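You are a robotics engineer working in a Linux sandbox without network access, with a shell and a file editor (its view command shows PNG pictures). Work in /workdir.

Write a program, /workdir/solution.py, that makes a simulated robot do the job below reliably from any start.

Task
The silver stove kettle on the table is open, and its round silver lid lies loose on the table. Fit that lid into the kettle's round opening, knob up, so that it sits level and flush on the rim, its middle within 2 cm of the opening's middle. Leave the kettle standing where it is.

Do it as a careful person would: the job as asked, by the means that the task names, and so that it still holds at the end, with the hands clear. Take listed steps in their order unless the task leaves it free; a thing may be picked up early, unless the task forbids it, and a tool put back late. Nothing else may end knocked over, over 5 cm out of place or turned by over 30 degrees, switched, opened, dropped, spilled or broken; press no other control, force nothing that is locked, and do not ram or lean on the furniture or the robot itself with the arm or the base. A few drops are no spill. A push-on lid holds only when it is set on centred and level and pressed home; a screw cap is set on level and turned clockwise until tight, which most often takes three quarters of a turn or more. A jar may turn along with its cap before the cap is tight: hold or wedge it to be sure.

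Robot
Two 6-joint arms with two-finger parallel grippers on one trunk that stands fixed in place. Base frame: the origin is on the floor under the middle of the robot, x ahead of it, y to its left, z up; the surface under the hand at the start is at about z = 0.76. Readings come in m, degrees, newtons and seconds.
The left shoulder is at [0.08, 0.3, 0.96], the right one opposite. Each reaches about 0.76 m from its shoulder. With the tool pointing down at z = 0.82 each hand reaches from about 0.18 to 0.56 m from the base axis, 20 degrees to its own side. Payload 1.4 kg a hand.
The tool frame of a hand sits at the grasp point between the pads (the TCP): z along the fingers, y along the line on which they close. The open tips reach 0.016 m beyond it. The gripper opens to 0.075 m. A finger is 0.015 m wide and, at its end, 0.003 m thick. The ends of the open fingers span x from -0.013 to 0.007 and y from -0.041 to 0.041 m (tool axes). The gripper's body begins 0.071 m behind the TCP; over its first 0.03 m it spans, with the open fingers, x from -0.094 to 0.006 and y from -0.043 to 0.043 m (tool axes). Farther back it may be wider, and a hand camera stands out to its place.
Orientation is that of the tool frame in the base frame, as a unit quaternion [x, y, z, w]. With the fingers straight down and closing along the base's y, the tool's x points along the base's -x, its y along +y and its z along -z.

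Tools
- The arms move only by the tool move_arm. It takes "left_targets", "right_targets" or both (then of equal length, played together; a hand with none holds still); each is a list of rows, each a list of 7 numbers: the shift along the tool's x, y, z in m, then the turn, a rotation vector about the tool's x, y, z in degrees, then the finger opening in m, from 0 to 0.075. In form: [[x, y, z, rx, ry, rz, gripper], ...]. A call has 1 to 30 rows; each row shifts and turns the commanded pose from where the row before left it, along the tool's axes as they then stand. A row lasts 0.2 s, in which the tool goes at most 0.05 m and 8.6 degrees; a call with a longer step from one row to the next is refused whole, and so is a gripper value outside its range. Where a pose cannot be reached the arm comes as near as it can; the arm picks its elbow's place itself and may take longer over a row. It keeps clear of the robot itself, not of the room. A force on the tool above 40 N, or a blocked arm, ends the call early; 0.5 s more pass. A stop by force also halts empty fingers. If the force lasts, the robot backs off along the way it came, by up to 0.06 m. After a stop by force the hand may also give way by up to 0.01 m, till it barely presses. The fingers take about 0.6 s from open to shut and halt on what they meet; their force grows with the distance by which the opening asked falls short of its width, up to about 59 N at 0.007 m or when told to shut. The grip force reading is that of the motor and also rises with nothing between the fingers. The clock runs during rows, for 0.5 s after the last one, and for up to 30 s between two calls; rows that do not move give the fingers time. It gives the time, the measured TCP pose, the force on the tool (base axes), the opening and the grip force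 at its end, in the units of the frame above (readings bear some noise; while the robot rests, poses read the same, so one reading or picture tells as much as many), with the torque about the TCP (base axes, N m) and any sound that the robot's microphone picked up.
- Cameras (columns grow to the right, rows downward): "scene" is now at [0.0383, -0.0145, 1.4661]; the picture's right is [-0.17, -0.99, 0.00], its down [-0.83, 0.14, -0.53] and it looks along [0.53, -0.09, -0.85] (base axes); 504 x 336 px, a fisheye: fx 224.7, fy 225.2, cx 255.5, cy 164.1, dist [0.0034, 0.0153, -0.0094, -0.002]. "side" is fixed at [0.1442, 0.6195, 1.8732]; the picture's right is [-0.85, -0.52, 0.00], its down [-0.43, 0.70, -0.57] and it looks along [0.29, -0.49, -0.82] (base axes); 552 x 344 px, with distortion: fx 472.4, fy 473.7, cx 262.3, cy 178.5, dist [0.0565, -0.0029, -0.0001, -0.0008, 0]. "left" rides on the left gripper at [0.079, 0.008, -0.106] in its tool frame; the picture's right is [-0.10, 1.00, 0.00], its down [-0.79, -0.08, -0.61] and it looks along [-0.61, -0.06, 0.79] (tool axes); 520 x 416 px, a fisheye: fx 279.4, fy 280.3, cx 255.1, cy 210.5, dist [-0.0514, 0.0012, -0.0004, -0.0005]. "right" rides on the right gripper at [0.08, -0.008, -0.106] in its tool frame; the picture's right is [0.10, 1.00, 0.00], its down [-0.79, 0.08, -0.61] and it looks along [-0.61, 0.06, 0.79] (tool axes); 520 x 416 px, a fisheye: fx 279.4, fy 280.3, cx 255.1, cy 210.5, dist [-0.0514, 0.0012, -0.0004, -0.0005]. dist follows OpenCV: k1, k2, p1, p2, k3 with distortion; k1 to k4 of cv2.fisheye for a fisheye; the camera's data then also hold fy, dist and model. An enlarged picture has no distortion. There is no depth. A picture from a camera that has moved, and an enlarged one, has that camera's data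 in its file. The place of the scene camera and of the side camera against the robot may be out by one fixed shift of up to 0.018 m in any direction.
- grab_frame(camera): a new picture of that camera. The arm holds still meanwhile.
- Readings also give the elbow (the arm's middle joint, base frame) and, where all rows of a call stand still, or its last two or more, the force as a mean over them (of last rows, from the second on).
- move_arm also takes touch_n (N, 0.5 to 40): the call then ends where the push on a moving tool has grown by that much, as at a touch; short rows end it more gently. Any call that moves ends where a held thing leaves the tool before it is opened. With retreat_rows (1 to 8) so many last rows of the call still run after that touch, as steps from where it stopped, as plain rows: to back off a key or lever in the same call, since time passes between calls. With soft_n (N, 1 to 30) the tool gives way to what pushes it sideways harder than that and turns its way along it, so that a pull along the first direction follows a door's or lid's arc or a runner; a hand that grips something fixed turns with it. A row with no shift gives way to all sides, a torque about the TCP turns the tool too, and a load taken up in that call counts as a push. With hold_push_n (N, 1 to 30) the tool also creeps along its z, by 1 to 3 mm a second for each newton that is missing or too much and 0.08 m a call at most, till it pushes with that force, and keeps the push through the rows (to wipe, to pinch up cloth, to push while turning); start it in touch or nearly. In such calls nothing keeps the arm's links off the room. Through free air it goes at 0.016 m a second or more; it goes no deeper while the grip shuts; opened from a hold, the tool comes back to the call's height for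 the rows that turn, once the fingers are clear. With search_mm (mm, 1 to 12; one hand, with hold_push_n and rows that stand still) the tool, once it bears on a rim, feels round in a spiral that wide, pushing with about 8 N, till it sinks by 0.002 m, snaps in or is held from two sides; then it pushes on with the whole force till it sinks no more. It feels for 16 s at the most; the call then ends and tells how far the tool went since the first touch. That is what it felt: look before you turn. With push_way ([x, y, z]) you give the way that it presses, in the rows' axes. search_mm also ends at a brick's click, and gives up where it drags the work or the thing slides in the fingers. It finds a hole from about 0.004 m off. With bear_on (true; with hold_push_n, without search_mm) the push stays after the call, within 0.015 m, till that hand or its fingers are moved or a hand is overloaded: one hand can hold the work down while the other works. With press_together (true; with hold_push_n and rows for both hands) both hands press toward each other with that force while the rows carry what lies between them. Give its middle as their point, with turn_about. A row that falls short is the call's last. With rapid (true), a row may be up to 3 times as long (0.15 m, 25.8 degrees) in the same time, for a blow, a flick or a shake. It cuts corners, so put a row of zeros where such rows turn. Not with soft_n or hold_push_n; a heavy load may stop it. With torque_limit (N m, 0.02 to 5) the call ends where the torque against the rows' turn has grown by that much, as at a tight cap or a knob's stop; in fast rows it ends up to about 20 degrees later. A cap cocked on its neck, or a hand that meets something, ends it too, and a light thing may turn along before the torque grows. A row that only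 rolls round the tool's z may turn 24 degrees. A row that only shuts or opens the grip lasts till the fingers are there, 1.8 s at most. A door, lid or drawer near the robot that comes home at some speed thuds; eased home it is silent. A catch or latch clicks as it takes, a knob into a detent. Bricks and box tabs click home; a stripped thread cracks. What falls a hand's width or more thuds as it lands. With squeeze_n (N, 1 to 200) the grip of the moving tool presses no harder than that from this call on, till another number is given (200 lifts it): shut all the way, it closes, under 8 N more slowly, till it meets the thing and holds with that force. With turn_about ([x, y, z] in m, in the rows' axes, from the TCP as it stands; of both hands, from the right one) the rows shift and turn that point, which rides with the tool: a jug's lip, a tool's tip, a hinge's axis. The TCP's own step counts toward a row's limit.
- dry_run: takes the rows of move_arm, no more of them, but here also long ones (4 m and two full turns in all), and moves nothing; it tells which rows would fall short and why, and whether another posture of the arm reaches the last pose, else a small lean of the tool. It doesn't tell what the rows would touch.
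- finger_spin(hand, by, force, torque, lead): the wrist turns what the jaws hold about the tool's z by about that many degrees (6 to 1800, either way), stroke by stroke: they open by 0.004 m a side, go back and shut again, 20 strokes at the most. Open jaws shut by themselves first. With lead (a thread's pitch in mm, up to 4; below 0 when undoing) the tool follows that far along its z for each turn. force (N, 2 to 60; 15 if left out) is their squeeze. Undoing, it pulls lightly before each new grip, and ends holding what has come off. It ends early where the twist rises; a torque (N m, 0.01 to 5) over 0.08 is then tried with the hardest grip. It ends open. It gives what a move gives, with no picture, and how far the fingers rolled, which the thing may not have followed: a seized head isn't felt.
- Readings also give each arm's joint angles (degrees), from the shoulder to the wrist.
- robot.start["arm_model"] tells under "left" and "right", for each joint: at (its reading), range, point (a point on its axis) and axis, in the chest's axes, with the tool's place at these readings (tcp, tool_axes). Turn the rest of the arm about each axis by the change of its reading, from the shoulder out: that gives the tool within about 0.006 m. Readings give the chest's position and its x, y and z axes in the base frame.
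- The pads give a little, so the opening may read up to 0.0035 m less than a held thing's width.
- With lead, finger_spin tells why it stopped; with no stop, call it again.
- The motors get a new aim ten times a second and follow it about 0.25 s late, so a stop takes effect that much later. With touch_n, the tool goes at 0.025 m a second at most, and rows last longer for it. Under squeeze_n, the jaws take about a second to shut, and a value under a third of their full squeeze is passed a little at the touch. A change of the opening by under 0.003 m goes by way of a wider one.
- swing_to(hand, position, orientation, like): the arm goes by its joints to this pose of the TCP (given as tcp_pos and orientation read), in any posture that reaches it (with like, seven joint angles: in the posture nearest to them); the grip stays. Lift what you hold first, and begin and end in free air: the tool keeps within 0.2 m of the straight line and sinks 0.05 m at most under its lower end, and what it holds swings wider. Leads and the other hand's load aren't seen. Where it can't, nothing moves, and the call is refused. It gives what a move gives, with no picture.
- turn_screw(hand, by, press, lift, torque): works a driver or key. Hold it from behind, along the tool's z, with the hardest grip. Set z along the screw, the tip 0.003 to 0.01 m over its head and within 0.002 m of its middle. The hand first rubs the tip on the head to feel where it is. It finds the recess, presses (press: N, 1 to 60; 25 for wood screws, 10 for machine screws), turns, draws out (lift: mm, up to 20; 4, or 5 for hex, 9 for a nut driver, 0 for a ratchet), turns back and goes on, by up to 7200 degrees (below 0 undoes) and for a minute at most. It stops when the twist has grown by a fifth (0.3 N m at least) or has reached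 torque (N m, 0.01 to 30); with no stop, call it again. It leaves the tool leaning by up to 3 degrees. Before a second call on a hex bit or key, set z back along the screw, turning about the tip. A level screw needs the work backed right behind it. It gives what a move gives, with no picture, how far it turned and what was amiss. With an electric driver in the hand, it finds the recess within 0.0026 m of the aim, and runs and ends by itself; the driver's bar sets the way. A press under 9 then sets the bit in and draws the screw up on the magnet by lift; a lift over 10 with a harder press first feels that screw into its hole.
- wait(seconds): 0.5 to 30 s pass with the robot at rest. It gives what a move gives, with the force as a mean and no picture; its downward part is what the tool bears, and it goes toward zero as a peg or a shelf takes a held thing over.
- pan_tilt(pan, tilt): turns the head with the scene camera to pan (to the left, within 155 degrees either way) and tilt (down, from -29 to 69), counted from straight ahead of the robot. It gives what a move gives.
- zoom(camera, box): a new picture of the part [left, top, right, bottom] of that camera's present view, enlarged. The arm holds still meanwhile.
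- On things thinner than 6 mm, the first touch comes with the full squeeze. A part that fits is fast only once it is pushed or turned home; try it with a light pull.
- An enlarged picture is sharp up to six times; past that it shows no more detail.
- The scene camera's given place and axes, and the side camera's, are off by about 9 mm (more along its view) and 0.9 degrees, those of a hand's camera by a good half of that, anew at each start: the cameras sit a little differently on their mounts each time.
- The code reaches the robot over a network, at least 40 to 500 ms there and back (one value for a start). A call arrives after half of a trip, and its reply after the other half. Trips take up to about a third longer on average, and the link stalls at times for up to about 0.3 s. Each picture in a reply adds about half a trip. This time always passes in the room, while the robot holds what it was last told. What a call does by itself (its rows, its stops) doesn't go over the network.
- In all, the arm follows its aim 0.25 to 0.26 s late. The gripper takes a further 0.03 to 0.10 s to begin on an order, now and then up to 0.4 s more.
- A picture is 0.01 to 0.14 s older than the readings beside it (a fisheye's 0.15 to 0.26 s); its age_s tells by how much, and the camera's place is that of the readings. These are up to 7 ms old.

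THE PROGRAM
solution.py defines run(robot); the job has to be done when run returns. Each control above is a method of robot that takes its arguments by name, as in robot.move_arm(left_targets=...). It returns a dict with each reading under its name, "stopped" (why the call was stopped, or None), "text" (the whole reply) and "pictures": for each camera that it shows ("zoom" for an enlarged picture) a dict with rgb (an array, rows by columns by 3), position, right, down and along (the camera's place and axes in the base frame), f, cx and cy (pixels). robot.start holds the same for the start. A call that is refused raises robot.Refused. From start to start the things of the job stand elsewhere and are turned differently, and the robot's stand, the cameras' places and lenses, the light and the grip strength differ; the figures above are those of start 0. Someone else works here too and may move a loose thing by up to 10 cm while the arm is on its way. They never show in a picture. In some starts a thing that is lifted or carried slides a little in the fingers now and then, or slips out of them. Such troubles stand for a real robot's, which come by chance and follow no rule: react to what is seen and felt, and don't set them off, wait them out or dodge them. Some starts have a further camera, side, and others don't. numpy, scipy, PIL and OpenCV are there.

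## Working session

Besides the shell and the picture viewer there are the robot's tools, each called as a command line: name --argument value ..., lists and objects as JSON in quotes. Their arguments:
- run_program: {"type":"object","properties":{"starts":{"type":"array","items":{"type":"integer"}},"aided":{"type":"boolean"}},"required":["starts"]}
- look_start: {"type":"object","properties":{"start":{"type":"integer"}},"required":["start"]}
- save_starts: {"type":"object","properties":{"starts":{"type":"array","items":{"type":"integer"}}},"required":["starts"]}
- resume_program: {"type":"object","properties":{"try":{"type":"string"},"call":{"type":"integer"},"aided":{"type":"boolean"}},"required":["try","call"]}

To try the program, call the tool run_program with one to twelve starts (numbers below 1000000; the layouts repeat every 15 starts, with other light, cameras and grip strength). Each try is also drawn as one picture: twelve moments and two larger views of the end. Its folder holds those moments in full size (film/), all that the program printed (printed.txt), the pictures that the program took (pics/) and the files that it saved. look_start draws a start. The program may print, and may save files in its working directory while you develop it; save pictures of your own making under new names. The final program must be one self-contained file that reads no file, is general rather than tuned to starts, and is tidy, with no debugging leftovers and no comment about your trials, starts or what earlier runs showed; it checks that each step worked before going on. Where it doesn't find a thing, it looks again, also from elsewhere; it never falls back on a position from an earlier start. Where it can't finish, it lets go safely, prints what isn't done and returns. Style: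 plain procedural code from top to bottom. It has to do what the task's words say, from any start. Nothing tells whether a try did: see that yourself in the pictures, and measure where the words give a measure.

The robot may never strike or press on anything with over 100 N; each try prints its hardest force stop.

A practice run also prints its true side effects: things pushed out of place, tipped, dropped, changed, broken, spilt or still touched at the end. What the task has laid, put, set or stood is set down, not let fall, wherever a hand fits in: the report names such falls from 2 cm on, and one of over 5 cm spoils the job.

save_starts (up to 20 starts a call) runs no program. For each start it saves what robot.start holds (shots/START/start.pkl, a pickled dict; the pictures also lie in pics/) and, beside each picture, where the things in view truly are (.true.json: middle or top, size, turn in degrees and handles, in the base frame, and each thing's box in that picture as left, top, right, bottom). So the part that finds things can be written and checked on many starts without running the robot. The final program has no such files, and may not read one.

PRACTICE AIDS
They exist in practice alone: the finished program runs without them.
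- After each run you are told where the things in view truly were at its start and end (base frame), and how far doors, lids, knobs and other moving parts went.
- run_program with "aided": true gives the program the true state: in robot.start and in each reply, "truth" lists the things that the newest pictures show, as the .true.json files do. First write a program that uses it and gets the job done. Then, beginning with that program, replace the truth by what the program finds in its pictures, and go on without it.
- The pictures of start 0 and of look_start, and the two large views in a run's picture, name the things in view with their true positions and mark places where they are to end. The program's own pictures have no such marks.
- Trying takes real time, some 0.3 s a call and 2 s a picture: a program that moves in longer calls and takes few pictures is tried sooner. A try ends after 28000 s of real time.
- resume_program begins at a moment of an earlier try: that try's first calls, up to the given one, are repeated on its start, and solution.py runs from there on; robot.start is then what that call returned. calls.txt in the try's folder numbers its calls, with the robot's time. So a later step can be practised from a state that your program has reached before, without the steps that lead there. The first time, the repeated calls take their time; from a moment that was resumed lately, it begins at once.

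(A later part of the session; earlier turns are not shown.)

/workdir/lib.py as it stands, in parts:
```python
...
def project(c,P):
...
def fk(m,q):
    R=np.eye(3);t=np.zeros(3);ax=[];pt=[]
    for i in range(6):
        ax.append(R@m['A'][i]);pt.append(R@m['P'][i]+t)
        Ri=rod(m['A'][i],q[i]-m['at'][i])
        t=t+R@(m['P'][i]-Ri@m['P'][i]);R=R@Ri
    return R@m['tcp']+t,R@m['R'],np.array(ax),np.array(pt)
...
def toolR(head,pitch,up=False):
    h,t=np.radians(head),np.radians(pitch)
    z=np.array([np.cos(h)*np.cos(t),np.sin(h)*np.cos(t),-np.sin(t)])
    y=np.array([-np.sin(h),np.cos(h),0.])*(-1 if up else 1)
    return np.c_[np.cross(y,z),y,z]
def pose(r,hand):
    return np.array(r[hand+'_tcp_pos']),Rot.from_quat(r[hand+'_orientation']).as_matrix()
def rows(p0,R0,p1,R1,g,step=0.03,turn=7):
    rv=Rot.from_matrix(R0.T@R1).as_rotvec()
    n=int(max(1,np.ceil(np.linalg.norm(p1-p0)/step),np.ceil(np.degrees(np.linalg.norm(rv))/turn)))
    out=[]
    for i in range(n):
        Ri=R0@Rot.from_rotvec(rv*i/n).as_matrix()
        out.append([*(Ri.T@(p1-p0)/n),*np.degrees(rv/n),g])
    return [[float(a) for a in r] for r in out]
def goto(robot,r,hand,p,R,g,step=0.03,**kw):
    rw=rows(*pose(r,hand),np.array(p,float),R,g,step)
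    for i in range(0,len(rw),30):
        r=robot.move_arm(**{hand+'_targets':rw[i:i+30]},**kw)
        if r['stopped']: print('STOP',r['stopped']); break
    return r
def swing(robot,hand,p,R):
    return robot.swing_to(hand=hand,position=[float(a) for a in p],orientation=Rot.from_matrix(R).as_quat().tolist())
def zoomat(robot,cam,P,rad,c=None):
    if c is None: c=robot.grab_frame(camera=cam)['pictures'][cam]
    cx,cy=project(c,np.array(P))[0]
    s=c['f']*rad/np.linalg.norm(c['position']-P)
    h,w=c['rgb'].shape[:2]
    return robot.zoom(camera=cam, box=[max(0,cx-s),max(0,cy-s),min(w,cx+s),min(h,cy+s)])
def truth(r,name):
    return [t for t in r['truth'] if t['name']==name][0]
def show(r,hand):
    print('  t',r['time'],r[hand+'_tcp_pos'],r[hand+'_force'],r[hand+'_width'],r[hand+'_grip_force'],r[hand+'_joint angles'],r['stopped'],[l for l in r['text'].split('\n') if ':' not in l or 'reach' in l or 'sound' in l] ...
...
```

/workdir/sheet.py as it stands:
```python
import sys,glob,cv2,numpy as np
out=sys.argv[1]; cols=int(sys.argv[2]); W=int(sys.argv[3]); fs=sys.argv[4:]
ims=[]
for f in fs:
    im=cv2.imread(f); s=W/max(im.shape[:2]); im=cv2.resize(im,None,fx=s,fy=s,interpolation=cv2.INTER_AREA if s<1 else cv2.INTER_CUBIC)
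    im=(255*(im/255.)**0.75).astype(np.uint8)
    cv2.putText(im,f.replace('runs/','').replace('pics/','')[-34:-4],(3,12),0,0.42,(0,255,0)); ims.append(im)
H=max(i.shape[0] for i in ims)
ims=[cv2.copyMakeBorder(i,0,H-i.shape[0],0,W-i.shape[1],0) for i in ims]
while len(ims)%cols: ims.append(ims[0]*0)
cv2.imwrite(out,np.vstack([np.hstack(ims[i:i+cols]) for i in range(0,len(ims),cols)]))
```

View /workdir/v/a.png

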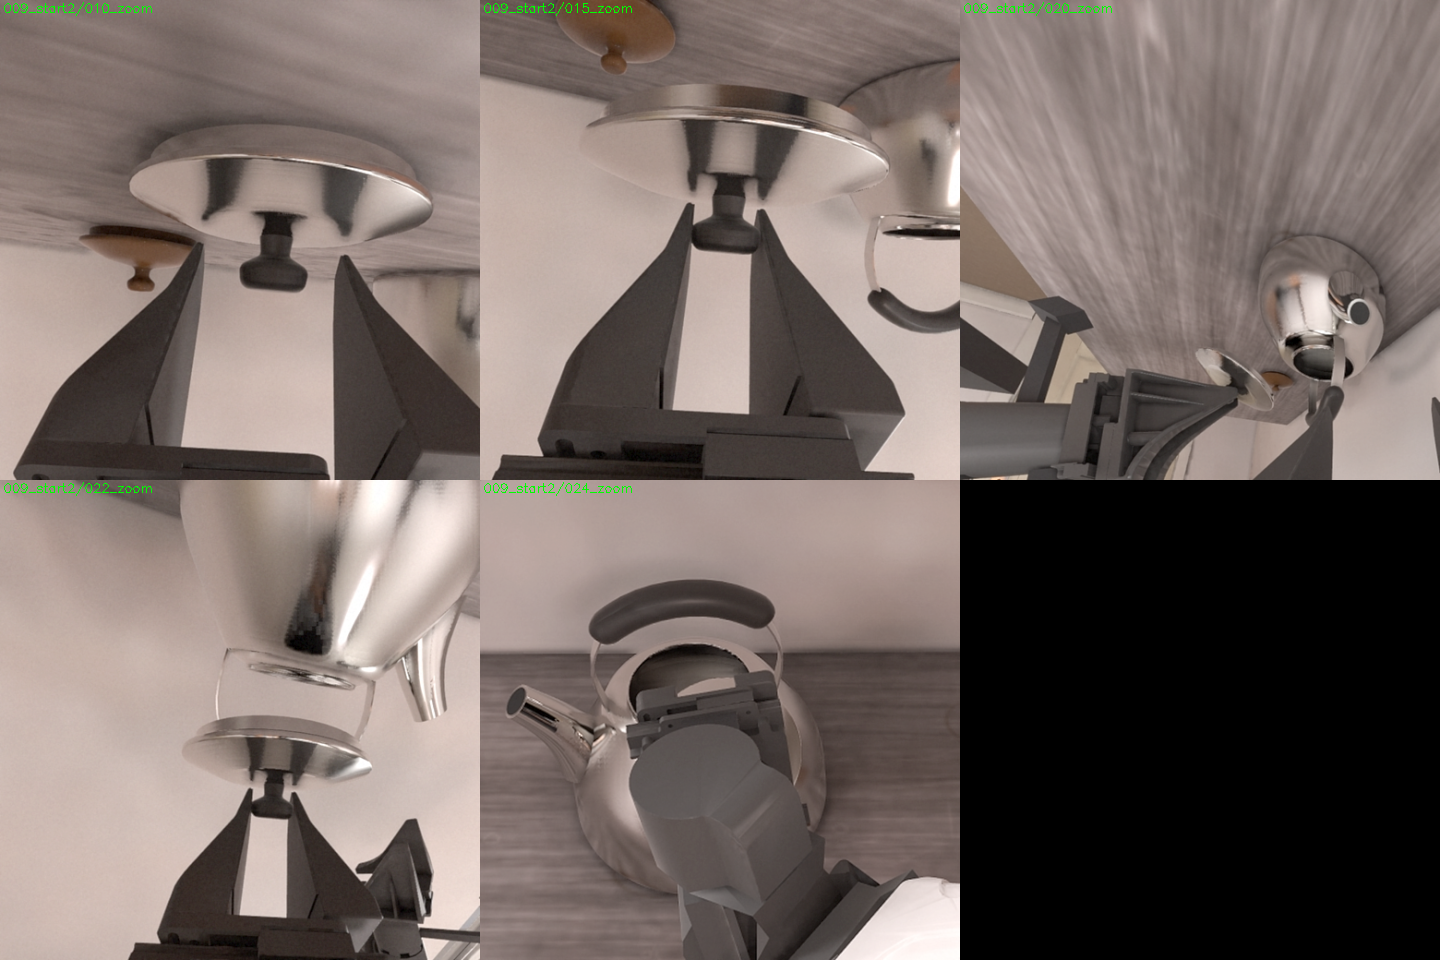

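```bash
cd /workdir; cat lib.py > solution.py; cat >> solution.py <<'E'
def lid(r):
    t=truth(r,'stove kettle lid'); K=truth(r,'stove kettle')
    k=np.array(K['handles'][0]); L=np.array(t['handles'][0]); h=np.radians(8); d=L-k
    print('     knob fwd %.0f left %.0f z %.3f'%(1000*(d[0]*np.cos(h)+d[1]*np.sin(h)),1000*(-d[0]*np.sin(h)+d[1]*np.cos(h)),L[2]),'tilt',t['tilt'],'kettle',K['centre'],K['yaw'],r['right_force'],r['right_width'],r['right_grip_force'])
    return L
def shift(robot,r,d,g=0.0,**kw):
    p,R=pose(r,'right')
    return goto(robot,r,'right',p+d,R,g,step=0.005,**kw)
def run(robot):
    r=robot.start
    k=np.array([0.5903,0.0757,0]); n=toolR(8,0)[:,2]
    def to(f,z,it=2,**kw):
        nonlocal r
        for i in range(it):
            L=np.array(truth(r,'stove kettle lid')['handles'][0])
            r=shift(robot,r,k+f*n+[0,0,z]-L,**kw); lid(r)
    r=robot.wait(seconds=0.5)
    to(-0.08,0.939)
    to(-0.019,0.938,3)
    c=robot.grab_frame(camera='left')['pictures']['left']
    def look():
        zoomat(robot,'left',k+[-0.01,0,0.925],0.1,c)
    look(); zoomat(robot,'right',k+[-0.01,0,0.925],0.1)
    to(-0.019,0.928,1,squeeze_n=4); look()
    to(-0.014,0.921,1)
    to(-0.008,0.914,1); look()
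    to(-0.003,0.909,1)
    to(0,0.905,1); look()
    r=robot.move_arm(right_targets=[[0,0,0,0,0,0,0.04]]*3); lid(r)
    r=shift(robot,r,-0.06*n,0.04); lid(r); look()
E
```

```text
(no output)
```

resume_program --try "009_start2" --call 15 --aided true

```text
start 2: the program ran to its end; ended at 49 s after 21 calls; force stops 0; side effects: stove kettle lid is still touched; picture: runs/010_start2/film.png
truly, at the start (base frame, m): stove kettle lid middle [0.423, -0.201, 0.778], turned 3.0 degrees; stove kettle middle [0.588, 0.092, 0.872], turned -82.0 degrees; teapot lid middle [0.589, -0.24, 0.78], turned 90.0 degrees
truly, at the end (base frame, m): stove kettle lid middle [0.589, 0.075, 0.897], turned 2.0 degrees; stove kettle middle [0.587, 0.092, 0.872], turned -82.0 degrees; teapot lid middle [0.589, -0.24, 0.78], turned 90.0 degrees
     knob fwd -83 left 2 z 0.944 tilt 31 kettle [0.588, 0.092, 0.872] -82.0 [-3.9, -5.5, 0.2] 0.0224 12.8
     knob fwd -80 left -1 z 0.936 tilt 31 kettle [0.588, 0.092, 0.872] -82.0 [-5.1, -4.1, 0.5] 0.0224 12.7
     knob fwd -19 left 1 z 0.941 tilt 31 kettle [0.588, 0.092, 0.872] -82.0 [-7.3, -7.2, 1.1] 0.0224 12.5
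     knob fwd -19 left 1 z 0.938 tilt 31 kettle [0.588, 0.092, 0.872] -82.0 [-3.1, -2.3, 1.5] 0.0224 12.6
     knob fwd -19 left 1 z 0.938 tilt 31 kettle [0.588, 0.092, 0.872] -82.0 [-3.1, -2.0, 1.4] 0.0224 13.1
     knob fwd -16 left 0 z 0.930 tilt 27 kettle [0.588, 0.092, 0.872] -82.0 [-6.0, -4.9, 1.9] 0.0228 6.7
     knob fwd -13 left -0 z 0.926 tilt 20 kettle [0.588, 0.092, 0.872] -82.0 [-3.9, -3.6, 1.0] 0.0228 6.5
     knob fwd -5 left 1 z 0.918 tilt 9 kettle [0.588, 0.092, 0.872] -82.0 [-0.3, 0.3, 0.2] 0.0228 7.3
     knob fwd -1 left 0 z 0.913 tilt 2 kettle [0.588, 0.092, 0.872] -82.0 [-3.2, -2.7, 1.4] 0.0228 7.0
     knob fwd 1 left -0 z 0.912 tilt 0 kettle [0.588, 0.092, 0.872] -82.0 [-7.1, -5.9, 4.3] 0.0228 6.6
     knob fwd 1 left -0 z 0.912 tilt 0 kettle [0.588, 0.092, 0.872] -82.0 [0.7, 1.5, -0.1] 0.0398 0.1
     knob fwd -1 left -1 z 0.912 tilt 0 kettle [0.587, 0.092, 0.872] -82.0 [4.1, 3.9, -0.4] 0.0398 0.0
```

```bash
cd /workdir; d=$(ls -d runs/*|tail -1); echo $d; python3 sheet.py v/a.png 3 480 $(ls $d/pics/*zoom.png | tail -6); cat $d/printed.txt | head -5
```

```text
runs/010_start2
     knob fwd -83 left 2 z 0.944 tilt 31 kettle [0.588, 0.092, 0.872] -82.0 [-3.9, -5.5, 0.2] 0.0224 12.8
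     knob fwd -80 left -1 z 0.936 tilt 31 kettle [0.588, 0.092, 0.872] -82.0 [-5.1, -4.1, 0.5] 0.0224 12.7
     knob fwd -19 left 1 z 0.941 tilt 31 kettle [0.588, 0.092, 0.872] -82.0 [-7.3, -7.2, 1.1] 0.0224 12.5
     knob fwd -19 left 1 z 0.938 tilt 31 kettle [0.588, 0.092, 0.872] -82.0 [-3.1, -2.3, 1.5] 0.0224 12.6
     knob fwd -19 left 1 z 0.938 tilt 31 kettle [0.588, 0.092, 0.872] -82.0 [-3.1, -2.0, 1.4] 0.0224 13.1
```

View /workdir/v/a.png

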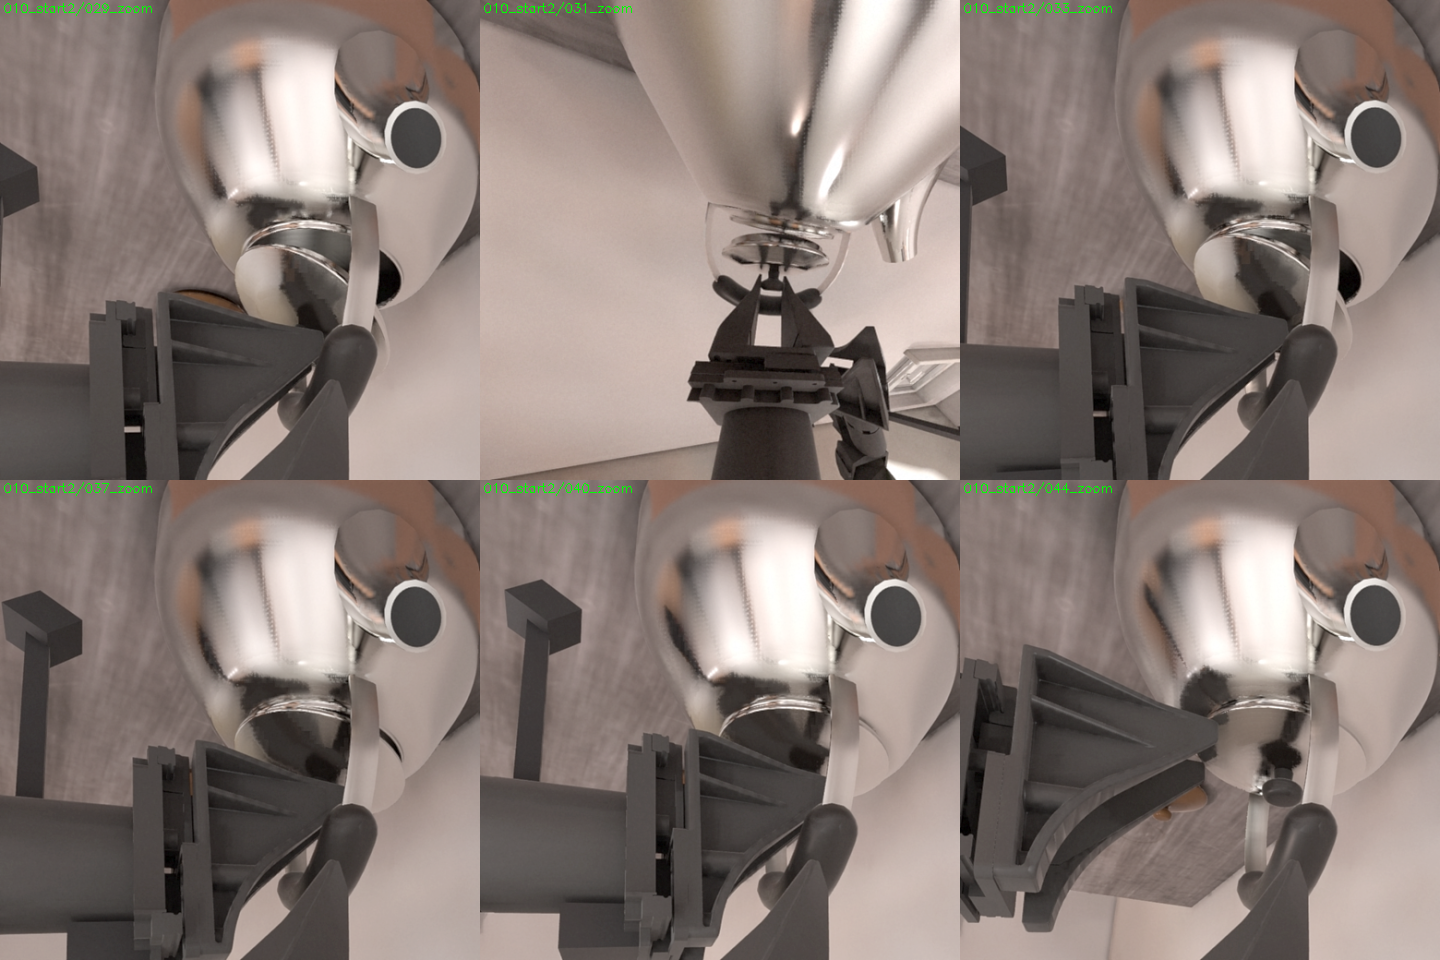

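```bash
cd /workdir; cat > t_seat.py <<'E'
def lid(r):
    t=truth(r,'stove kettle lid'); K=truth(r,'stove kettle')
    k=np.array(K['handles'][0]); L=np.array(t['handles'][0]); h=np.radians(8); d=L-k
    print('     knob fwd %.0f left %.0f z %.3f'%(1000*(d[0]*np.cos(h)+d[1]*np.sin(h)),1000*(-d[0]*np.sin(h)+d[1]*np.cos(h)),L[2]),'tilt',t['tilt'],'kettle',K['centre'],K['yaw'],r['right_tcp_pos'],r['right_force'],r['right_width'],r['stopped'])
    return L
def shift(robot,r,d,g=0.0,**kw):
    p,R=pose(r,'right')
    return goto(robot,r,'right',p+d,R,g,step=0.005,**kw)
def run(robot):
    r=robot.start
    n=toolR(8,0)[:,2]; s=toolR(8,0)[:,1]; up=np.array([0,0,1.])
    k=np.array([0.5903,0.0757,0])+EF*n+EL*s
    def to(f,z,it=2,**kw):
        nonlocal r
        for i in range(it):
            L=np.array(truth(r,'stove kettle lid')['handles'][0])
            r=shift(robot,r,k+f*n+[0,0,z]-L,**kw)
        lid(r)
    r=robot.wait(seconds=0.5)
    to(-0.08,0.943,1)
    to(-0.019,0.941,3)
    for f,z in [(0,-0.01),(0.005,-0.007),(0.006,-0.006),(0.006,-0.005),(0.002,-0.004)]:
        r=shift(robot,r,f*n+z*up,squeeze_n=4); lid(r)
    r=robot.move_arm(right_targets=[[0,0,0,0,0,0,0.04]]*3); lid(r)
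    r=shift(robot,r,0.007*up,0.04); lid(r)
    r=shift(robot,r,-0.09*n,0.04); lid(r)
    zoomat(robot,'left',k+[-0.01,0,0.925],0.08)
E
(cat lib.py; echo "EF,EL=0,0.007"; cat t_seat.py) > solution.py
```

```text
(no output)
```

resume_program --try "009_start2" --call 15 --aided true

```text
start 2: the program ran to its end; ended at 47 s after 15 calls; force stops 0; side effects: none; picture: runs/011_start2/film.png
truly, at the start (base frame, m): stove kettle lid middle [0.423, -0.201, 0.778], turned 3.0 degrees; stove kettle middle [0.588, 0.092, 0.872], turned -82.0 degrees; teapot lid middle [0.589, -0.24, 0.78], turned 90.0 degrees
truly, at the end (base frame, m): stove kettle lid middle [0.595, 0.08, 0.902], turned -5.0 degrees; stove kettle middle [0.589, 0.095, 0.872], turned -83.0 degrees; teapot lid middle [0.589, -0.24, 0.78], turned 90.0 degrees
     knob fwd -82 left 10 z 0.948 tilt 31 kettle [0.588, 0.092, 0.872] -82.0 [0.4946, 0.0782, 0.9702] [-3.5, -4.8, -0.6] 0.0224 None
     knob fwd -18 left 7 z 0.940 tilt 31 kettle [0.588, 0.092, 0.872] -82.0 [0.5593, 0.0833, 0.9637] [-2.1, -2.1, 0.3] 0.0224 None
     knob fwd -17 left 6 z 0.932 tilt 30 kettle [0.588, 0.092, 0.872] -82.0 [0.5593, 0.0837, 0.9552] [-2.4, -2.0, 1.2] 0.0228 None
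     knob fwd -13 left 6 z 0.928 tilt 23 kettle [0.588, 0.092, 0.872] -82.0 [0.5633, 0.0837, 0.9507] [-4.0, -3.1, 1.6] 0.0228 None
     knob fwd -6 left 5 z 0.922 tilt 13 kettle [0.588, 0.092, 0.872] -82.0 [0.5704, 0.0835, 0.9447] [-7.5, -7.0, 3.0] 0.0228 None
     knob fwd 1 left 4 z 0.921 tilt 11 kettle [0.588, 0.092, 0.872] -82.0 [0.5763, 0.0843, 0.9432] [-4.9, -4.8, 0.8] 0.0228 None
     knob fwd 4 left 4 z 0.920 tilt 10 kettle [0.588, 0.092, 0.872] -82.0 [0.5793, 0.0846, 0.9429] [-5.1, -3.3, 2.3] 0.0228 None
     knob fwd 3 left 1 z 0.917 tilt 11 kettle [0.589, 0.095, 0.872] -83.0 [0.5797, 0.0853, 0.9424] [-3.7, -2.9, 2.5] 0.0398 None
     knob fwd 3 left 1 z 0.917 tilt 11 kettle [0.589, 0.095, 0.872] -83.0 [0.5793, 0.0854, 0.9415] [-2.5, -3.1, 0.6] 0.0398 None
     knob fwd 2 left -0 z 0.917 tilt 9 kettle [0.589, 0.095, 0.872] -83.0 [0.4927, 0.0733, 0.9315] [2.9, 2.9, -1.7] 0.0398 None
```

```bash
cd /workdir; (cat lib.py; echo "EF,EL=0.008,0.0"; cat t_seat.py) > solution.py
```

```text
(no output)
```

resume_program --try "009_start2" --call 15 --aided true

```text
start 2: the program ran to its end; ended at 47 s after 15 calls; force stops 0; side effects: none; picture: runs/012_start2/film.png
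truly, at the start (base frame, m): stove kettle lid middle [0.423, -0.201, 0.778], turned 3.0 degrees; stove kettle middle [0.588, 0.092, 0.872], turned -82.0 degrees; teapot lid middle [0.589, -0.24, 0.78], turned 90.0 degrees
truly, at the end (base frame, m): stove kettle lid middle [0.604, 0.078, 0.904], turned -3.0 degrees; stove kettle middle [0.592, 0.093, 0.872], turned -81.0 degrees; teapot lid middle [0.589, -0.24, 0.78], turned 90.0 degrees
     knob fwd -73 left 3 z 0.948 tilt 31 kettle [0.588, 0.092, 0.872] -82.0 [0.5041, 0.0731, 0.9705] [-3.6, -4.8, -0.6] 0.0224 None
     knob fwd -12 left 2 z 0.940 tilt 31 kettle [0.588, 0.092, 0.872] -82.0 [0.5667, 0.0787, 0.9637] [-4.3, -2.4, 0.5] 0.0224 None
     knob fwd -8 left -2 z 0.933 tilt 31 kettle [0.588, 0.092, 0.872] -82.0 [0.5695, 0.077, 0.9565] [-1.4, -2.2, 1.9] 0.0228 None
     knob fwd -5 left -2 z 0.925 tilt 28 kettle [0.588, 0.092, 0.872] -82.0 [0.5732, 0.0773, 0.9483] [-4.5, -3.4, 1.1] 0.0228 None
     knob fwd 2 left -1 z 0.920 tilt 28 kettle [0.588, 0.092, 0.872] -82.0 [0.5796, 0.0789, 0.9433] [-4.6, -4.8, 0.7] 0.0228 None
     knob fwd 5 left 0 z 0.918 tilt 25 kettle [0.588, 0.092, 0.872] -81.0 [0.5841, 0.0801, 0.9411] [-7.1, -5.4, 1.6] 0.0228 None
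     knob fwd 7 left 0 z 0.918 tilt 22 kettle [0.591, 0.093, 0.872] -81.0 [0.5871, 0.0812, 0.9407] [-8.9, -6.0, 1.6] 0.0228 None
     knob fwd 10 left -0 z 0.918 tilt 10 kettle [0.592, 0.093, 0.872] -81.0 [0.5868, 0.0807, 0.9388] [-5.8, -4.8, 2.9] 0.0398 None
     knob fwd 10 left -0 z 0.918 tilt 9 kettle [0.592, 0.093, 0.872] -81.0 [0.5871, 0.0805, 0.9392] [-3.7, -3.2, -0.4] 0.0398 None
     knob fwd 5 left -1 z 0.918 tilt 17 kettle [0.592, 0.093, 0.872] -81.0 [0.5028, 0.0663, 0.9318] [3.7, 3.3, -2.0] 0.0398 None
```

```bash
cd /workdir; (cat lib.py; echo "EF,EL=-0.007,0.0"; cat t_seat.py) > solution.py
```

```text
(no output)
```

resume_program --try "009_start2" --call 15 --aided true

```text
start 2: the program ran to its end; ended at 47 s after 15 calls; force stops 0; side effects: none; picture: runs/013_start2/film.png
truly, at the start (base frame, m): stove kettle lid middle [0.423, -0.201, 0.778], turned 3.0 degrees; stove kettle middle [0.588, 0.092, 0.872], turned -82.0 degrees; teapot lid middle [0.589, -0.24, 0.78], turned 90.0 degrees
truly, at the end (base frame, m): stove kettle lid middle [0.589, 0.075, 0.897], turned -2.0 degrees; stove kettle middle [0.588, 0.092, 0.872], turned -82.0 degrees; teapot lid middle [0.589, -0.24, 0.78], turned 90.0 degrees
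     knob fwd -90 left 2 z 0.948 tilt 31 kettle [0.588, 0.092, 0.872] -82.0 [0.4881, 0.0703, 0.97] [-2.8, -3.9, -0.7] 0.0224 None
     knob fwd -25 left -0 z 0.939 tilt 31 kettle [0.588, 0.092, 0.872] -82.0 [0.5528, 0.0752, 0.9629] [-3.0, -2.9, -0.2] 0.0224 None
     knob fwd -24 left -1 z 0.935 tilt 31 kettle [0.588, 0.092, 0.872] -82.0 [0.5536, 0.0762, 0.958] [-1.0, -0.2, 2.2] 0.0228 None
     knob fwd -19 left -0 z 0.930 tilt 28 kettle [0.588, 0.092, 0.872] -82.0 [0.5589, 0.0765, 0.9531] [-4.7, -3.6, 1.3] 0.0228 None
     knob fwd -12 left -0 z 0.926 tilt 20 kettle [0.588, 0.092, 0.872] -82.0 [0.5648, 0.0773, 0.9484] [-4.4, -2.8, 2.0] 0.0228 None
     knob fwd -7 left 1 z 0.920 tilt 11 kettle [0.588, 0.092, 0.872] -82.0 [0.5697, 0.079, 0.9432] [-4.0, -3.9, 0.3] 0.0228 None
     knob fwd -3 left 0 z 0.916 tilt 6 kettle [0.588, 0.092, 0.872] -82.0 [0.5727, 0.0794, 0.9389] [-7.1, -6.8, 2.2] 0.0228 None
     knob fwd -0 left -1 z 0.912 tilt 0 kettle [0.588, 0.092, 0.872] -82.0 [0.5728, 0.0794, 0.9389] [-4.3, -3.3, 1.5] 0.0398 None
     knob fwd -0 left -1 z 0.912 tilt 0 kettle [0.588, 0.092, 0.872] -82.0 [0.5728, 0.0781, 0.9367] [-1.1, -1.3, -0.6] 0.0398 None
     knob fwd -1 left -1 z 0.912 tilt 0 kettle [0.588, 0.092, 0.872] -82.0 [0.4864, 0.0648, 0.9316] [1.4, 0.4, -0.4] 0.0398 None
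```

```bash
cd /workdir; cat > t2.py <<'E'
def run(robot):
    r=robot.start
    n=toolR(8,0)[:,2]; s=toolR(8,0)[:,1]; up=np.array([0,0,1.])
    k=np.array([0.5903,0.0757,0]); off=np.array([-0.013,0.004,0.022])
    r=goto(robot,r,'left',[0.36,0.35,1.05],toolR(0,50),0.075)
    C=[k-0.15*n+1.03*up+off,toolR(8,15)]
    r=swing(robot,'right',*C)
    def rep(tag):
        p,R=pose(r,'right'); L=np.array(truth(r,'stove kettle lid')['handles'][0]); B=np.array([n,s,up])
        print(tag,'meas-cmd',(1000*B@(p-C[0])).round(1),np.degrees(B@Rot.from_matrix(R@C[1].T).as_rotvec()).round(1),'true-meas',(1000*B@(L-p)).round(1),'knob',(1000*B@(L-k)).round(),truth(r,'stove kettle lid')['tilt'],r['time'])
    def mv(p,R=None,step=0.02):
        nonlocal r
        R=C[1] if R is None else R
        r=robot.move_arm(right_targets=rows(C[0],C[1],p,R,0.0,step)); C[:]=[p,R]
    def pic(box):
        robot.zoom(camera='right',box=box)
    rep('swing'); robot.grab_frame(camera='right'); pic([125,0,385,230])
    mv(k-0.10*n+0.985*up+off,toolR(8,5)); rep('b'); pic([135,10,375,230])
    mv(k-0.10*n+0.941*up+off); rep('c'); pic([135,30,375,250])
    for d,name in [(s,'left'),(-s,'right'),(up,'up'),(-up,'down'),(n,'fwd'),(-n,'back')]:
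        for i in range(4):
            mv(C[0]+0.002*d); rep(name)
    r=robot.wait(seconds=2); rep('wait')
    mv(k-0.06*n+0.941*up+off); rep('d'); pic([125,30,385,250])
    mv(k-0.023*n+0.941*up+off); rep('e'); pic([105,30,405,270])
E
cat lib.py t2.py > solution.py
```

```text
(no output)
```

resume_program --try "009_start2" --call 15 --aided true

```text
start 2: the program ran to its end; ended at 63 s after 37 calls; force stops 0; side effects: stove kettle lid is still touched; picture: runs/014_start2/film.png
truly, at the start (base frame, m): stove kettle lid middle [0.423, -0.201, 0.778], turned 3.0 degrees; stove kettle middle [0.588, 0.092, 0.872], turned -82.0 degrees; teapot lid middle [0.589, -0.24, 0.78], turned 90.0 degrees
truly, at the end (base frame, m): stove kettle lid middle [0.571, 0.072, 0.927], turned -3.0 degrees; stove kettle middle [0.588, 0.092, 0.872], turned -82.0 degrees; teapot lid middle [0.589, -0.24, 0.78], turned 90.0 degrees
md [-0.3 -0.7 -1.2] [-0.4  0.4  0.1] true-meas [ 13.7  -9.  -21.8] knob [-99.   2. 940.] 31 36.8
right meas-cmd [-0.   0.7 -1.1] [-0.4  0.4  0. ] true-meas [ 13.4  -8.3 -21.9] knob [-99.   2. 940.] 31 37.8
right meas-cmd [ 0.4  1.  -1.7] [-0.5  0.4 -0.1] true-meas [ 12.9  -6.7 -22.3] knob [-99.   2. 939.] 31 38.8
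right meas-cmd [-0.7  0.8 -5.3] [-0.8  0.7 -0.1] true-meas [ 11.8  -6.2 -22.7] knob [-101.    0.  935.] 31 39.8
up meas-cmd [-0.6  0.8 -7. ] [-0.8  0.8 -0.1] true-meas [ 11.7  -6.2 -23. ] knob [-101.    0.  935.] 31 40.9
up meas-cmd [-0.3  0.5 -8.9] [-0.8  0.8 -0.1] true-meas [ 11.4  -5.8 -23.1] knob [-101.    0.  935.] 31 41.9
up meas-cmd [ -0.6   0.3 -11.8] [-1.   0.8 -0.1] true-meas [ 11.6  -6.7 -23.2] knob [-101.   -1.  934.] 30 43.0
up meas-cmd [ -0.8   0.3 -12.5] [-1.   1.  -0.1] true-meas [ 11.8  -6.7 -23.5] knob [-101.   -1.  935.] 30 44.0
down meas-cmd [ -1.1   0.7 -10.5] [-1.   1.  -0.1] true-meas [ 12.   -7.  -22.5] knob [-101.   -1.  936.] 30 45.0
down meas-cmd [-0.7  0.2 -8.8] [-1.   1.  -0.1] true-meas [ 11.7  -6.6 -22.2] knob [-101.   -1.  936.] 30 46.0
down meas-cmd [-1.1  0.5 -6.8] [-1.   1.  -0.1] true-meas [ 12.1  -6.8 -23.2] knob [-101.   -1.  935.] 30 47.0
down meas-cmd [-1.3  0.1 -5.4] [-0.9  0.8 -0. ] true-meas [ 12.2  -6.5 -22.6] knob [-101.   -1.  935.] 30 48.1
fwd meas-cmd [-2.8 -0.6 -5.5] [-0.9  0.8 -0. ] true-meas [ 11.7  -5.8 -22.5] knob [-101.   -1.  935.] 30 49.1
fwd meas-cmd [-4.1 -1.3 -5.5] [-0.9  0.8 -0. ] true-meas [ 11.9  -6.2 -22.5] knob [-101.   -2.  935.] 30 50.1
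fwd meas-cmd [-3.8 -0.6 -1.5] [-0.4  0.5 -0.2] true-meas [ 11.8  -6.2 -22.5] knob [-98.  -1. 939.] 31 51.1
fwd meas-cmd [-3.8 -1.3 -1.2] [-0.4  0.4 -0.2] true-meas [ 11.7  -5.8 -21.8] knob [-96.  -1. 940.] 31 52.2
back meas-cmd [-2.1 -0.9 -1.1] [-0.4  0.4 -0.3] true-meas [ 12.   -6.1 -21.9] knob [-96.  -1. 940.] 31 53.2
back meas-cmd [-0.3 -0.7 -0.7] [-0.4  0.4 -0.1] true-meas [ 12.2  -6.4 -22.3] knob [-96.  -1. 940.] 31 54.2
back meas-cmd [-0.2 -0.  -2.8] [-0.6  0.6 -0. ] true-meas [ 12.9  -7.9 -22.2] knob [-98.  -2. 938.] 31 55.2
back meas-cmd [ 0.2 -1.  -5.9] [-0.8  0.8  0.1] true-meas [ 13.3  -8.7 -23.1] knob [-99.  -4. 934.] 30 56.3
wait meas-cmd [ 0.1 -1.  -6. ] [-0.8  0.8  0.1] true-meas [ 13.4  -8.8 -23. ] knob [-99.  -4. 934.] 30 59.1
d meas-cmd [-1.9 -1.3 -0.4] [ 0.   0.1 -0.2] true-meas [ 12.1  -5.5 -22.6] knob [-62.  -1. 940.] 31 60.5
e meas-cmd [-3.8 -0.2 -0.4] [ 0.1  0.1 -0.1] true-meas [ 11.6  -5.5 -22.6] knob [-28.   0. 940.] 31 62.2
```

```bash
cd /workdir; d=$(ls -d runs/*|tail -1); echo $d; python3 sheet.py v/a.png 3 520 $(ls $d/pics/*zoom.png | tail -5); cat $d/printed.txt | head -12
```

```text
runs/014_start2
swing meas-cmd [-0.4  0.  -9.2] [-0.7  0.8  0.8] true-meas [  9.4  -9.2 -20.8] knob [-153.   -3. 1022.] 21 26.4
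b meas-cmd [-0.8 -0.3  1.3] [-0.1  0.1 -0.1] true-meas [ 11.9  -5.1 -21.3] knob [-101.    0.  987.] 31 29.1
c meas-cmd [-0.3  1.6  3. ] [-0.2  0.1 -0.1] true-meas [ 12.3  -7.1 -22. ] knob [-100.    0.  944.] 31 31.0
left meas-cmd [-1.   0.4 -0.4] [-0.4  0.4 -0. ] true-meas [ 13.   -7.9 -21.6] knob [-100.    0.  941.] 31 32.6
left meas-cmd [-1.1 -1.3 -3.3] [-0.7  0.5  0.1] true-meas [ 13.2  -8.2 -21.7] knob [-100.    0.  938.] 31 33.7
left meas-cmd [-1.  -2.5 -3.1] [-0.6  0.6  0.1] true-meas [ 13.2  -8.  -21.9] knob [-100.    1.  938.] 31 34.8
left meas-cmd [-0.5 -2.5 -1.4] [-0.4  0.4  0.1] true-meas [ 13.9  -9.2 -21.6] knob [-99.   2. 940.] 31 35.8
right meas-cmd [-0.3 -0.7 -1.2] [-0.4  0.4  0.1] true-meas [ 13.7  -9.  -21.8] knob [-99.   2. 940.] 31 36.8
right meas-cmd [-0.   0.7 -1.1] [-0.4  0.4  0. ] true-meas [ 13.4  -8.3 -21.9] knob [-99.   2. 940.] 31 37.8
right meas-cmd [ 0.4  1.  -1.7] [-0.5  0.4 -0.1] true-meas [ 12.9  -6.7 -22.3] knob [-99.   2. 939.] 31 38.8
right meas-cmd [-0.7  0.8 -5.3] [-0.8  0.7 -0.1] true-meas [ 11.8  -6.2 -22.7] knob [-101.    0.  935.] 31 39.8
up meas-cmd [-0.6  0.8 -7. ] [-0.8  0.8 -0.1] true-meas [ 11.7  -6.2 -23. ] knob [-101.    0.  935.] 31 40.9
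```

View /workdir/v/a.png

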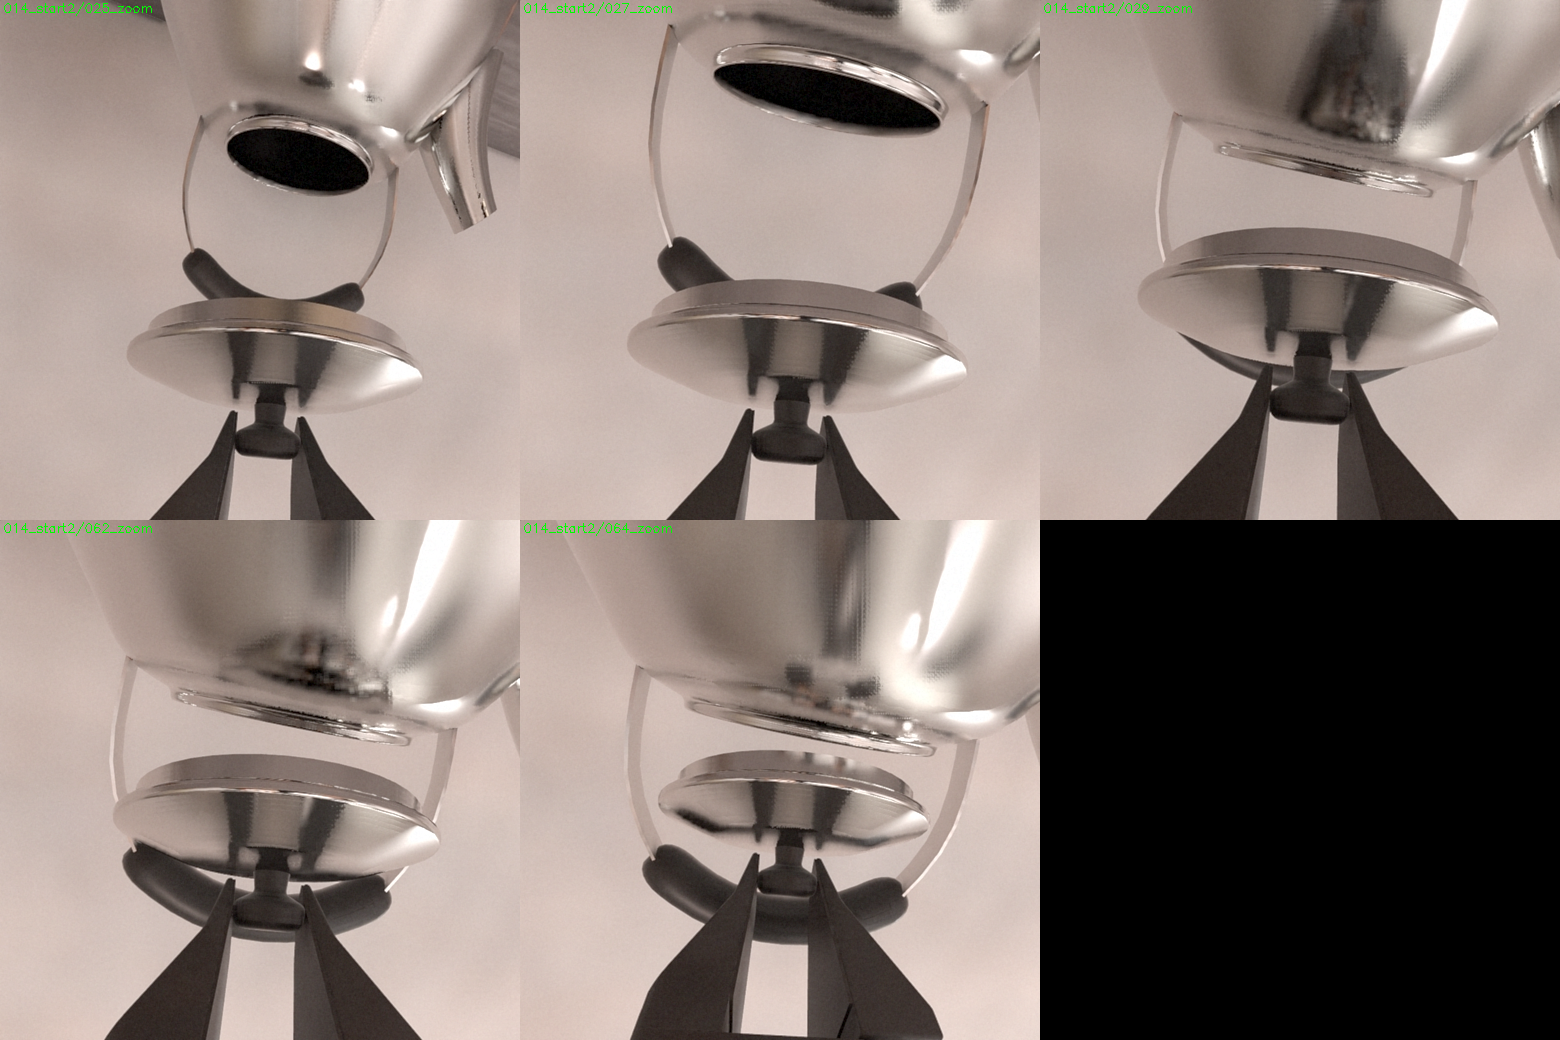

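```bash
cd /workdir; cat > kin.py <<'E'
import numpy as np
from scipy.spatial.transform import Rotation
UP = np.array([0.0, 0.0, 1.0])
def unit(v):
    return v / (np.linalg.norm(v, axis=-1, keepdims=True) + 1e-12)
def turn(v):
    return Rotation.from_rotvec(v).as_matrix()
def turn_vector(R):
    return Rotation.from_matrix(R).as_rotvec()
def tool_axes(heading, pitch, roll=0.0):
    h, p = np.radians([heading, pitch])
    z = np.array([np.cos(h) * np.cos(p), np.sin(h) * np.cos(p), -np.sin(p)])
    y = np.array([-np.sin(h), np.cos(h), 0.0])
    return np.c_[np.cross(y, z), y, z] @ turn(np.radians(roll) * UP)
def arm_geometry(start, hand):
    m = start["arm_model"][hand]
    keep = [0, 1, 3, 4, 5, 6]
    pt = np.array(m["point"])[keep] + start["chest position"]
    at, span = np.radians(np.array(m["at"])[keep]), np.radians(np.array(m["range"])[keep])
    axis = np.array(m["axis"])[keep]
    wrist = pt[5] + axis[5] * ((pt[4] - pt[5]) @ axis[5])
    tcp = np.array(m["tcp"]) + start["chest position"]
    R = np.array(m["tool_axes"]).T
    arm = dict(base=pt[0], offset=np.hypot(*(pt[1] - pt[0])[:2]), height=pt[1, 2],
               upper=np.linalg.norm(pt[2] - pt[1]), fore=np.linalg.norm(pt[3] - pt[2]),
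               drop=np.linalg.norm(wrist - pt[3]), wrist=R.T @ (wrist - tcp))
    here = joints_for(arm, tcp[None], R[None])[0][0]
    sign = np.sign([axis[0, 2], 1, 1, 1, axis[4, 0], axis[5, 2]])
    ends = here[:, None] + sign[:, None] * (span - at[:, None])
    arm.update(low=ends.min(1), high=ends.max(1))
    return arm
def joints_for(arm, p, R):
    """Joint angles, elbow and wrist places, and spare reach for rows of tool poses."""
    w = p + R @ arm["wrist"]
    yaw = np.arctan2(w[:, 1] - arm["base"][1], w[:, 0] - arm["base"][0])
    out = np.stack([np.cos(yaw), np.sin(yaw), 0 * yaw], -1)
    M = turn(-yaw[:, None] * UP) @ R @ np.diag([-1.0, 1.0, -1.0])
    pitch = np.arctan2(M[:, 0, 2], M[:, 2, 2])
    side = np.arcsin(np.clip(-M[:, 1, 2], -1, 1))
    roll = np.arctan2(M[:, 1, 0], M[:, 1, 1])
    j4 = w + arm["drop"] * (np.sin(pitch)[:, None] * out + np.cos(pitch)[:, None] * UP)
    shoulder = np.r_[arm["base"][:2], arm["height"]] + arm["offset"] * out
    r, z = ((j4 - shoulder) * out).sum(1), j4[:, 2] - arm["height"]
    a, b, d = arm["upper"], arm["fore"], np.hypot(r, z)
    lean = np.arctan2(r, z) - np.arccos(np.clip((a * a + d * d - b * b) / (2 * a * d), -1, 1))
    bend = np.arccos(np.clip((d * d - a * a - b * b) / (2 * a * b), -1, 1))
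    elbow = shoulder + a * (np.sin(lean)[:, None] * out + np.cos(lean)[:, None] * UP)
    q = np.stack([yaw, lean, bend, pitch - lean - bend, side, roll], -1)
    return q, elbow, j4, a + b - d
def pose_for(arm, q):
    yaw, lean, bend, tip, side, roll = q
    out = np.array([np.cos(yaw), np.sin(yaw), 0.0])
    pitch = lean + bend + tip
    w = np.r_[arm["base"][:2], arm["height"]] + arm["offset"] * out
    for length, a in ((arm["upper"], lean), (arm["fore"], lean + bend), (-arm["drop"], pitch)):
        w = w + length * (np.sin(a) * out + np.cos(a) * UP)
    R = Rotation.from_euler("ZYX", [yaw, pitch, side]).as_matrix() @ turn(roll * UP) @ np.diag([-1.0, 1.0, -1.0])
    return w - R @ arm["wrist"], R
E
python3 -c "
from kin import *
import lib,pickle
s=pickle.load(open('shots/0/start.pkl','rb'))
for h in ['left','right']:
    a=arm_geometry(s,h); print({k:np.round(v,4) for k,v in a.items()})
    m=lib.arm(s,h)
    for t in range(3):
        q=m['at']+np.random.uniform(-.6,.6,6); p,R,_,_=lib.fk(m,q)
        qq=joints_for(a,p[None],R[None])[0][0]; p2,R2=pose_for(a,qq)
        print(np.degrees(q).round(1),np.degrees(qq).round(1),np.abs(p2-p).max().round(5),np.abs(R2-R).max().round(5))
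"
cat > t3.py <<'E'
def run(robot):
    r=robot.start; log=[]; rng=np.random.default_rng(0)
    T={t['name']:t for t in r['truth']}
    rw={}
    for h in ['left','right']:
        p,R=pose(r,h); rw[h]=[[*map(float,R.T@(np.array([0.27,p[1],0.97])-p)/6),0,0,0,0.075]]*6
    r=robot.move_arm(left_targets=rw['left'],right_targets=rw['right']); show(r,'left')
    C={}
    for h,s in [('left',1),('right',-1)]:
        C[h]=[np.array([0.30,0.44*s,1.0]),toolR(25*s,45)]
        r=swing(robot,h,*C[h]); show(r,h)
    r=robot.pan_tilt(pan=2,tilt=55)
    c=robot.grab_frame(camera='scene')['pictures']['scene']
    uv=project(c,np.array([[x,y,z] for x in (0.28,0.55,0.8) for y in (-0.42,0,0.45) for z in (0.76,)]+[[0.68,y,0.99] for y in (-0.1,0.36)]))
    z=robot.zoom(camera='scene',box=[*map(float,uv.min(0)),*map(float,uv.max(0))]); print(z['text'])
    T={t['name']:t for t in z['truth']}
    zoomat(robot,'scene',np.array(T['stove kettle']['centre']),0.17,c)
    zoomat(robot,'scene',np.array(T['stove kettle lid']['centre']),0.11,c)
    for h in ['left','right']:
        robot.zoom(camera=h,box=[135,140,385,340])
    pickle.dump(T,open('truth.pkl','wb'))
    for i in range(16):
        rw={}
        for h,s in [('left',1),('right',-1)]:
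            if i%4==0: p,R=np.array([rng.uniform(0.38,0.55),rng.uniform(0.22,0.4)*s,rng.uniform(1.12,1.15)]),toolR(rng.uniform(-45,45),rng.uniform(5,35))
            else: p,R=C[h][0]+rng.uniform(-0.015,0.015,3)+[0,0,0.003],C[h][1]
            if i==0: p=np.array([0.33,0.42*s,1.15])
            rw[h]=rows(*C[h],p,R,0.075,0.02); C[h]=[p,R]
        n=max(len(v) for v in rw.values())
        r=robot.move_arm(**{h+'_targets':rw[h]+[[0,0,0,0,0,0,0.075]]*(n-len(rw[h])) for h in rw})
        log.append(({h:tuple(C[h]) for h in C},{k:v for k,v in r.items() if k!='pictures'}))
        if 'reach' in r['text'] or r['stopped']: show(r,'left')
    pickle.dump((robot.start['arm_model'],log),open('log.pkl','wb'))
E
cat lib.py t3.py | sed "s/^def show(r,hand):/def show(r,hand):\n    if not (r['stopped'] or 'reach' in r['text']): return/" > solution.py
```

```text
{'base': array([0.06  , 0.3002, 0.919 ]), 'offset': np.float64(0.02), 'height': np.float64(0.9599), 'upper': np.float64(0.264), 'fore': np.float64(0.2522), 'drop': np.float64(0.074), 'wrist': array([-0.0441, -0.    , -0.1662]), 'low': array([-3.0195, -1.5354, -0.2059, -4.4371, -1.5359, -2.0594]), 'high': array([ 2.583 ,  2.0599,  2.8135, -1.3653,  1.5359,  2.0596])}
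[ -3.1  59.7  87.3  48.4  91.6 -11.9] [   3.1   59.7   73.5 -117.8    1.6  -11.9] 0.0 0.0
[ 23.1  22.9 125.3  73.   82.  -14.7] [-23.1  22.9 111.5 -93.3  -8.  -14.7] 0.0 0.0
[-12.9  49.2 102.9  28.7  66.9   4.4] [  12.9   49.2   89.1 -137.5  -23.1    4.4] 0.0 0.0
{'base': array([ 0.06  , -0.2998,  0.919 ]), 'offset': np.float64(0.02), 'height': np.float64(0.9599), 'upper': np.float64(0.264), 'fore': np.float64(0.2522), 'drop': np.float64(0.074), 'wrist': array([-0.0441, -0.    , -0.1663]), 'low': array([-2.5831, -1.5356, -0.2054, -4.4374, -1.536 , -2.0594]), 'high': array([ 3.0194,  2.0597,  2.814 , -1.3656,  1.5358,  2.0596])}
[  6.7  35.7  71.7  32.7 111.5  30.9] [   6.7   35.7   57.9 -133.5  -21.5  -30.9] 0.0 0.0
[-11.1  41.7  82.1  64.4  91.1  29.4] [ -11.1   41.7   68.3 -101.9   -1.2  -29.4] 0.0 0.0
[ 12.2  12.9  95.4  64.4 113.4   6.3] [  12.2   12.9   81.6 -101.8  -23.4   -6.3] 0.0 0.0
```

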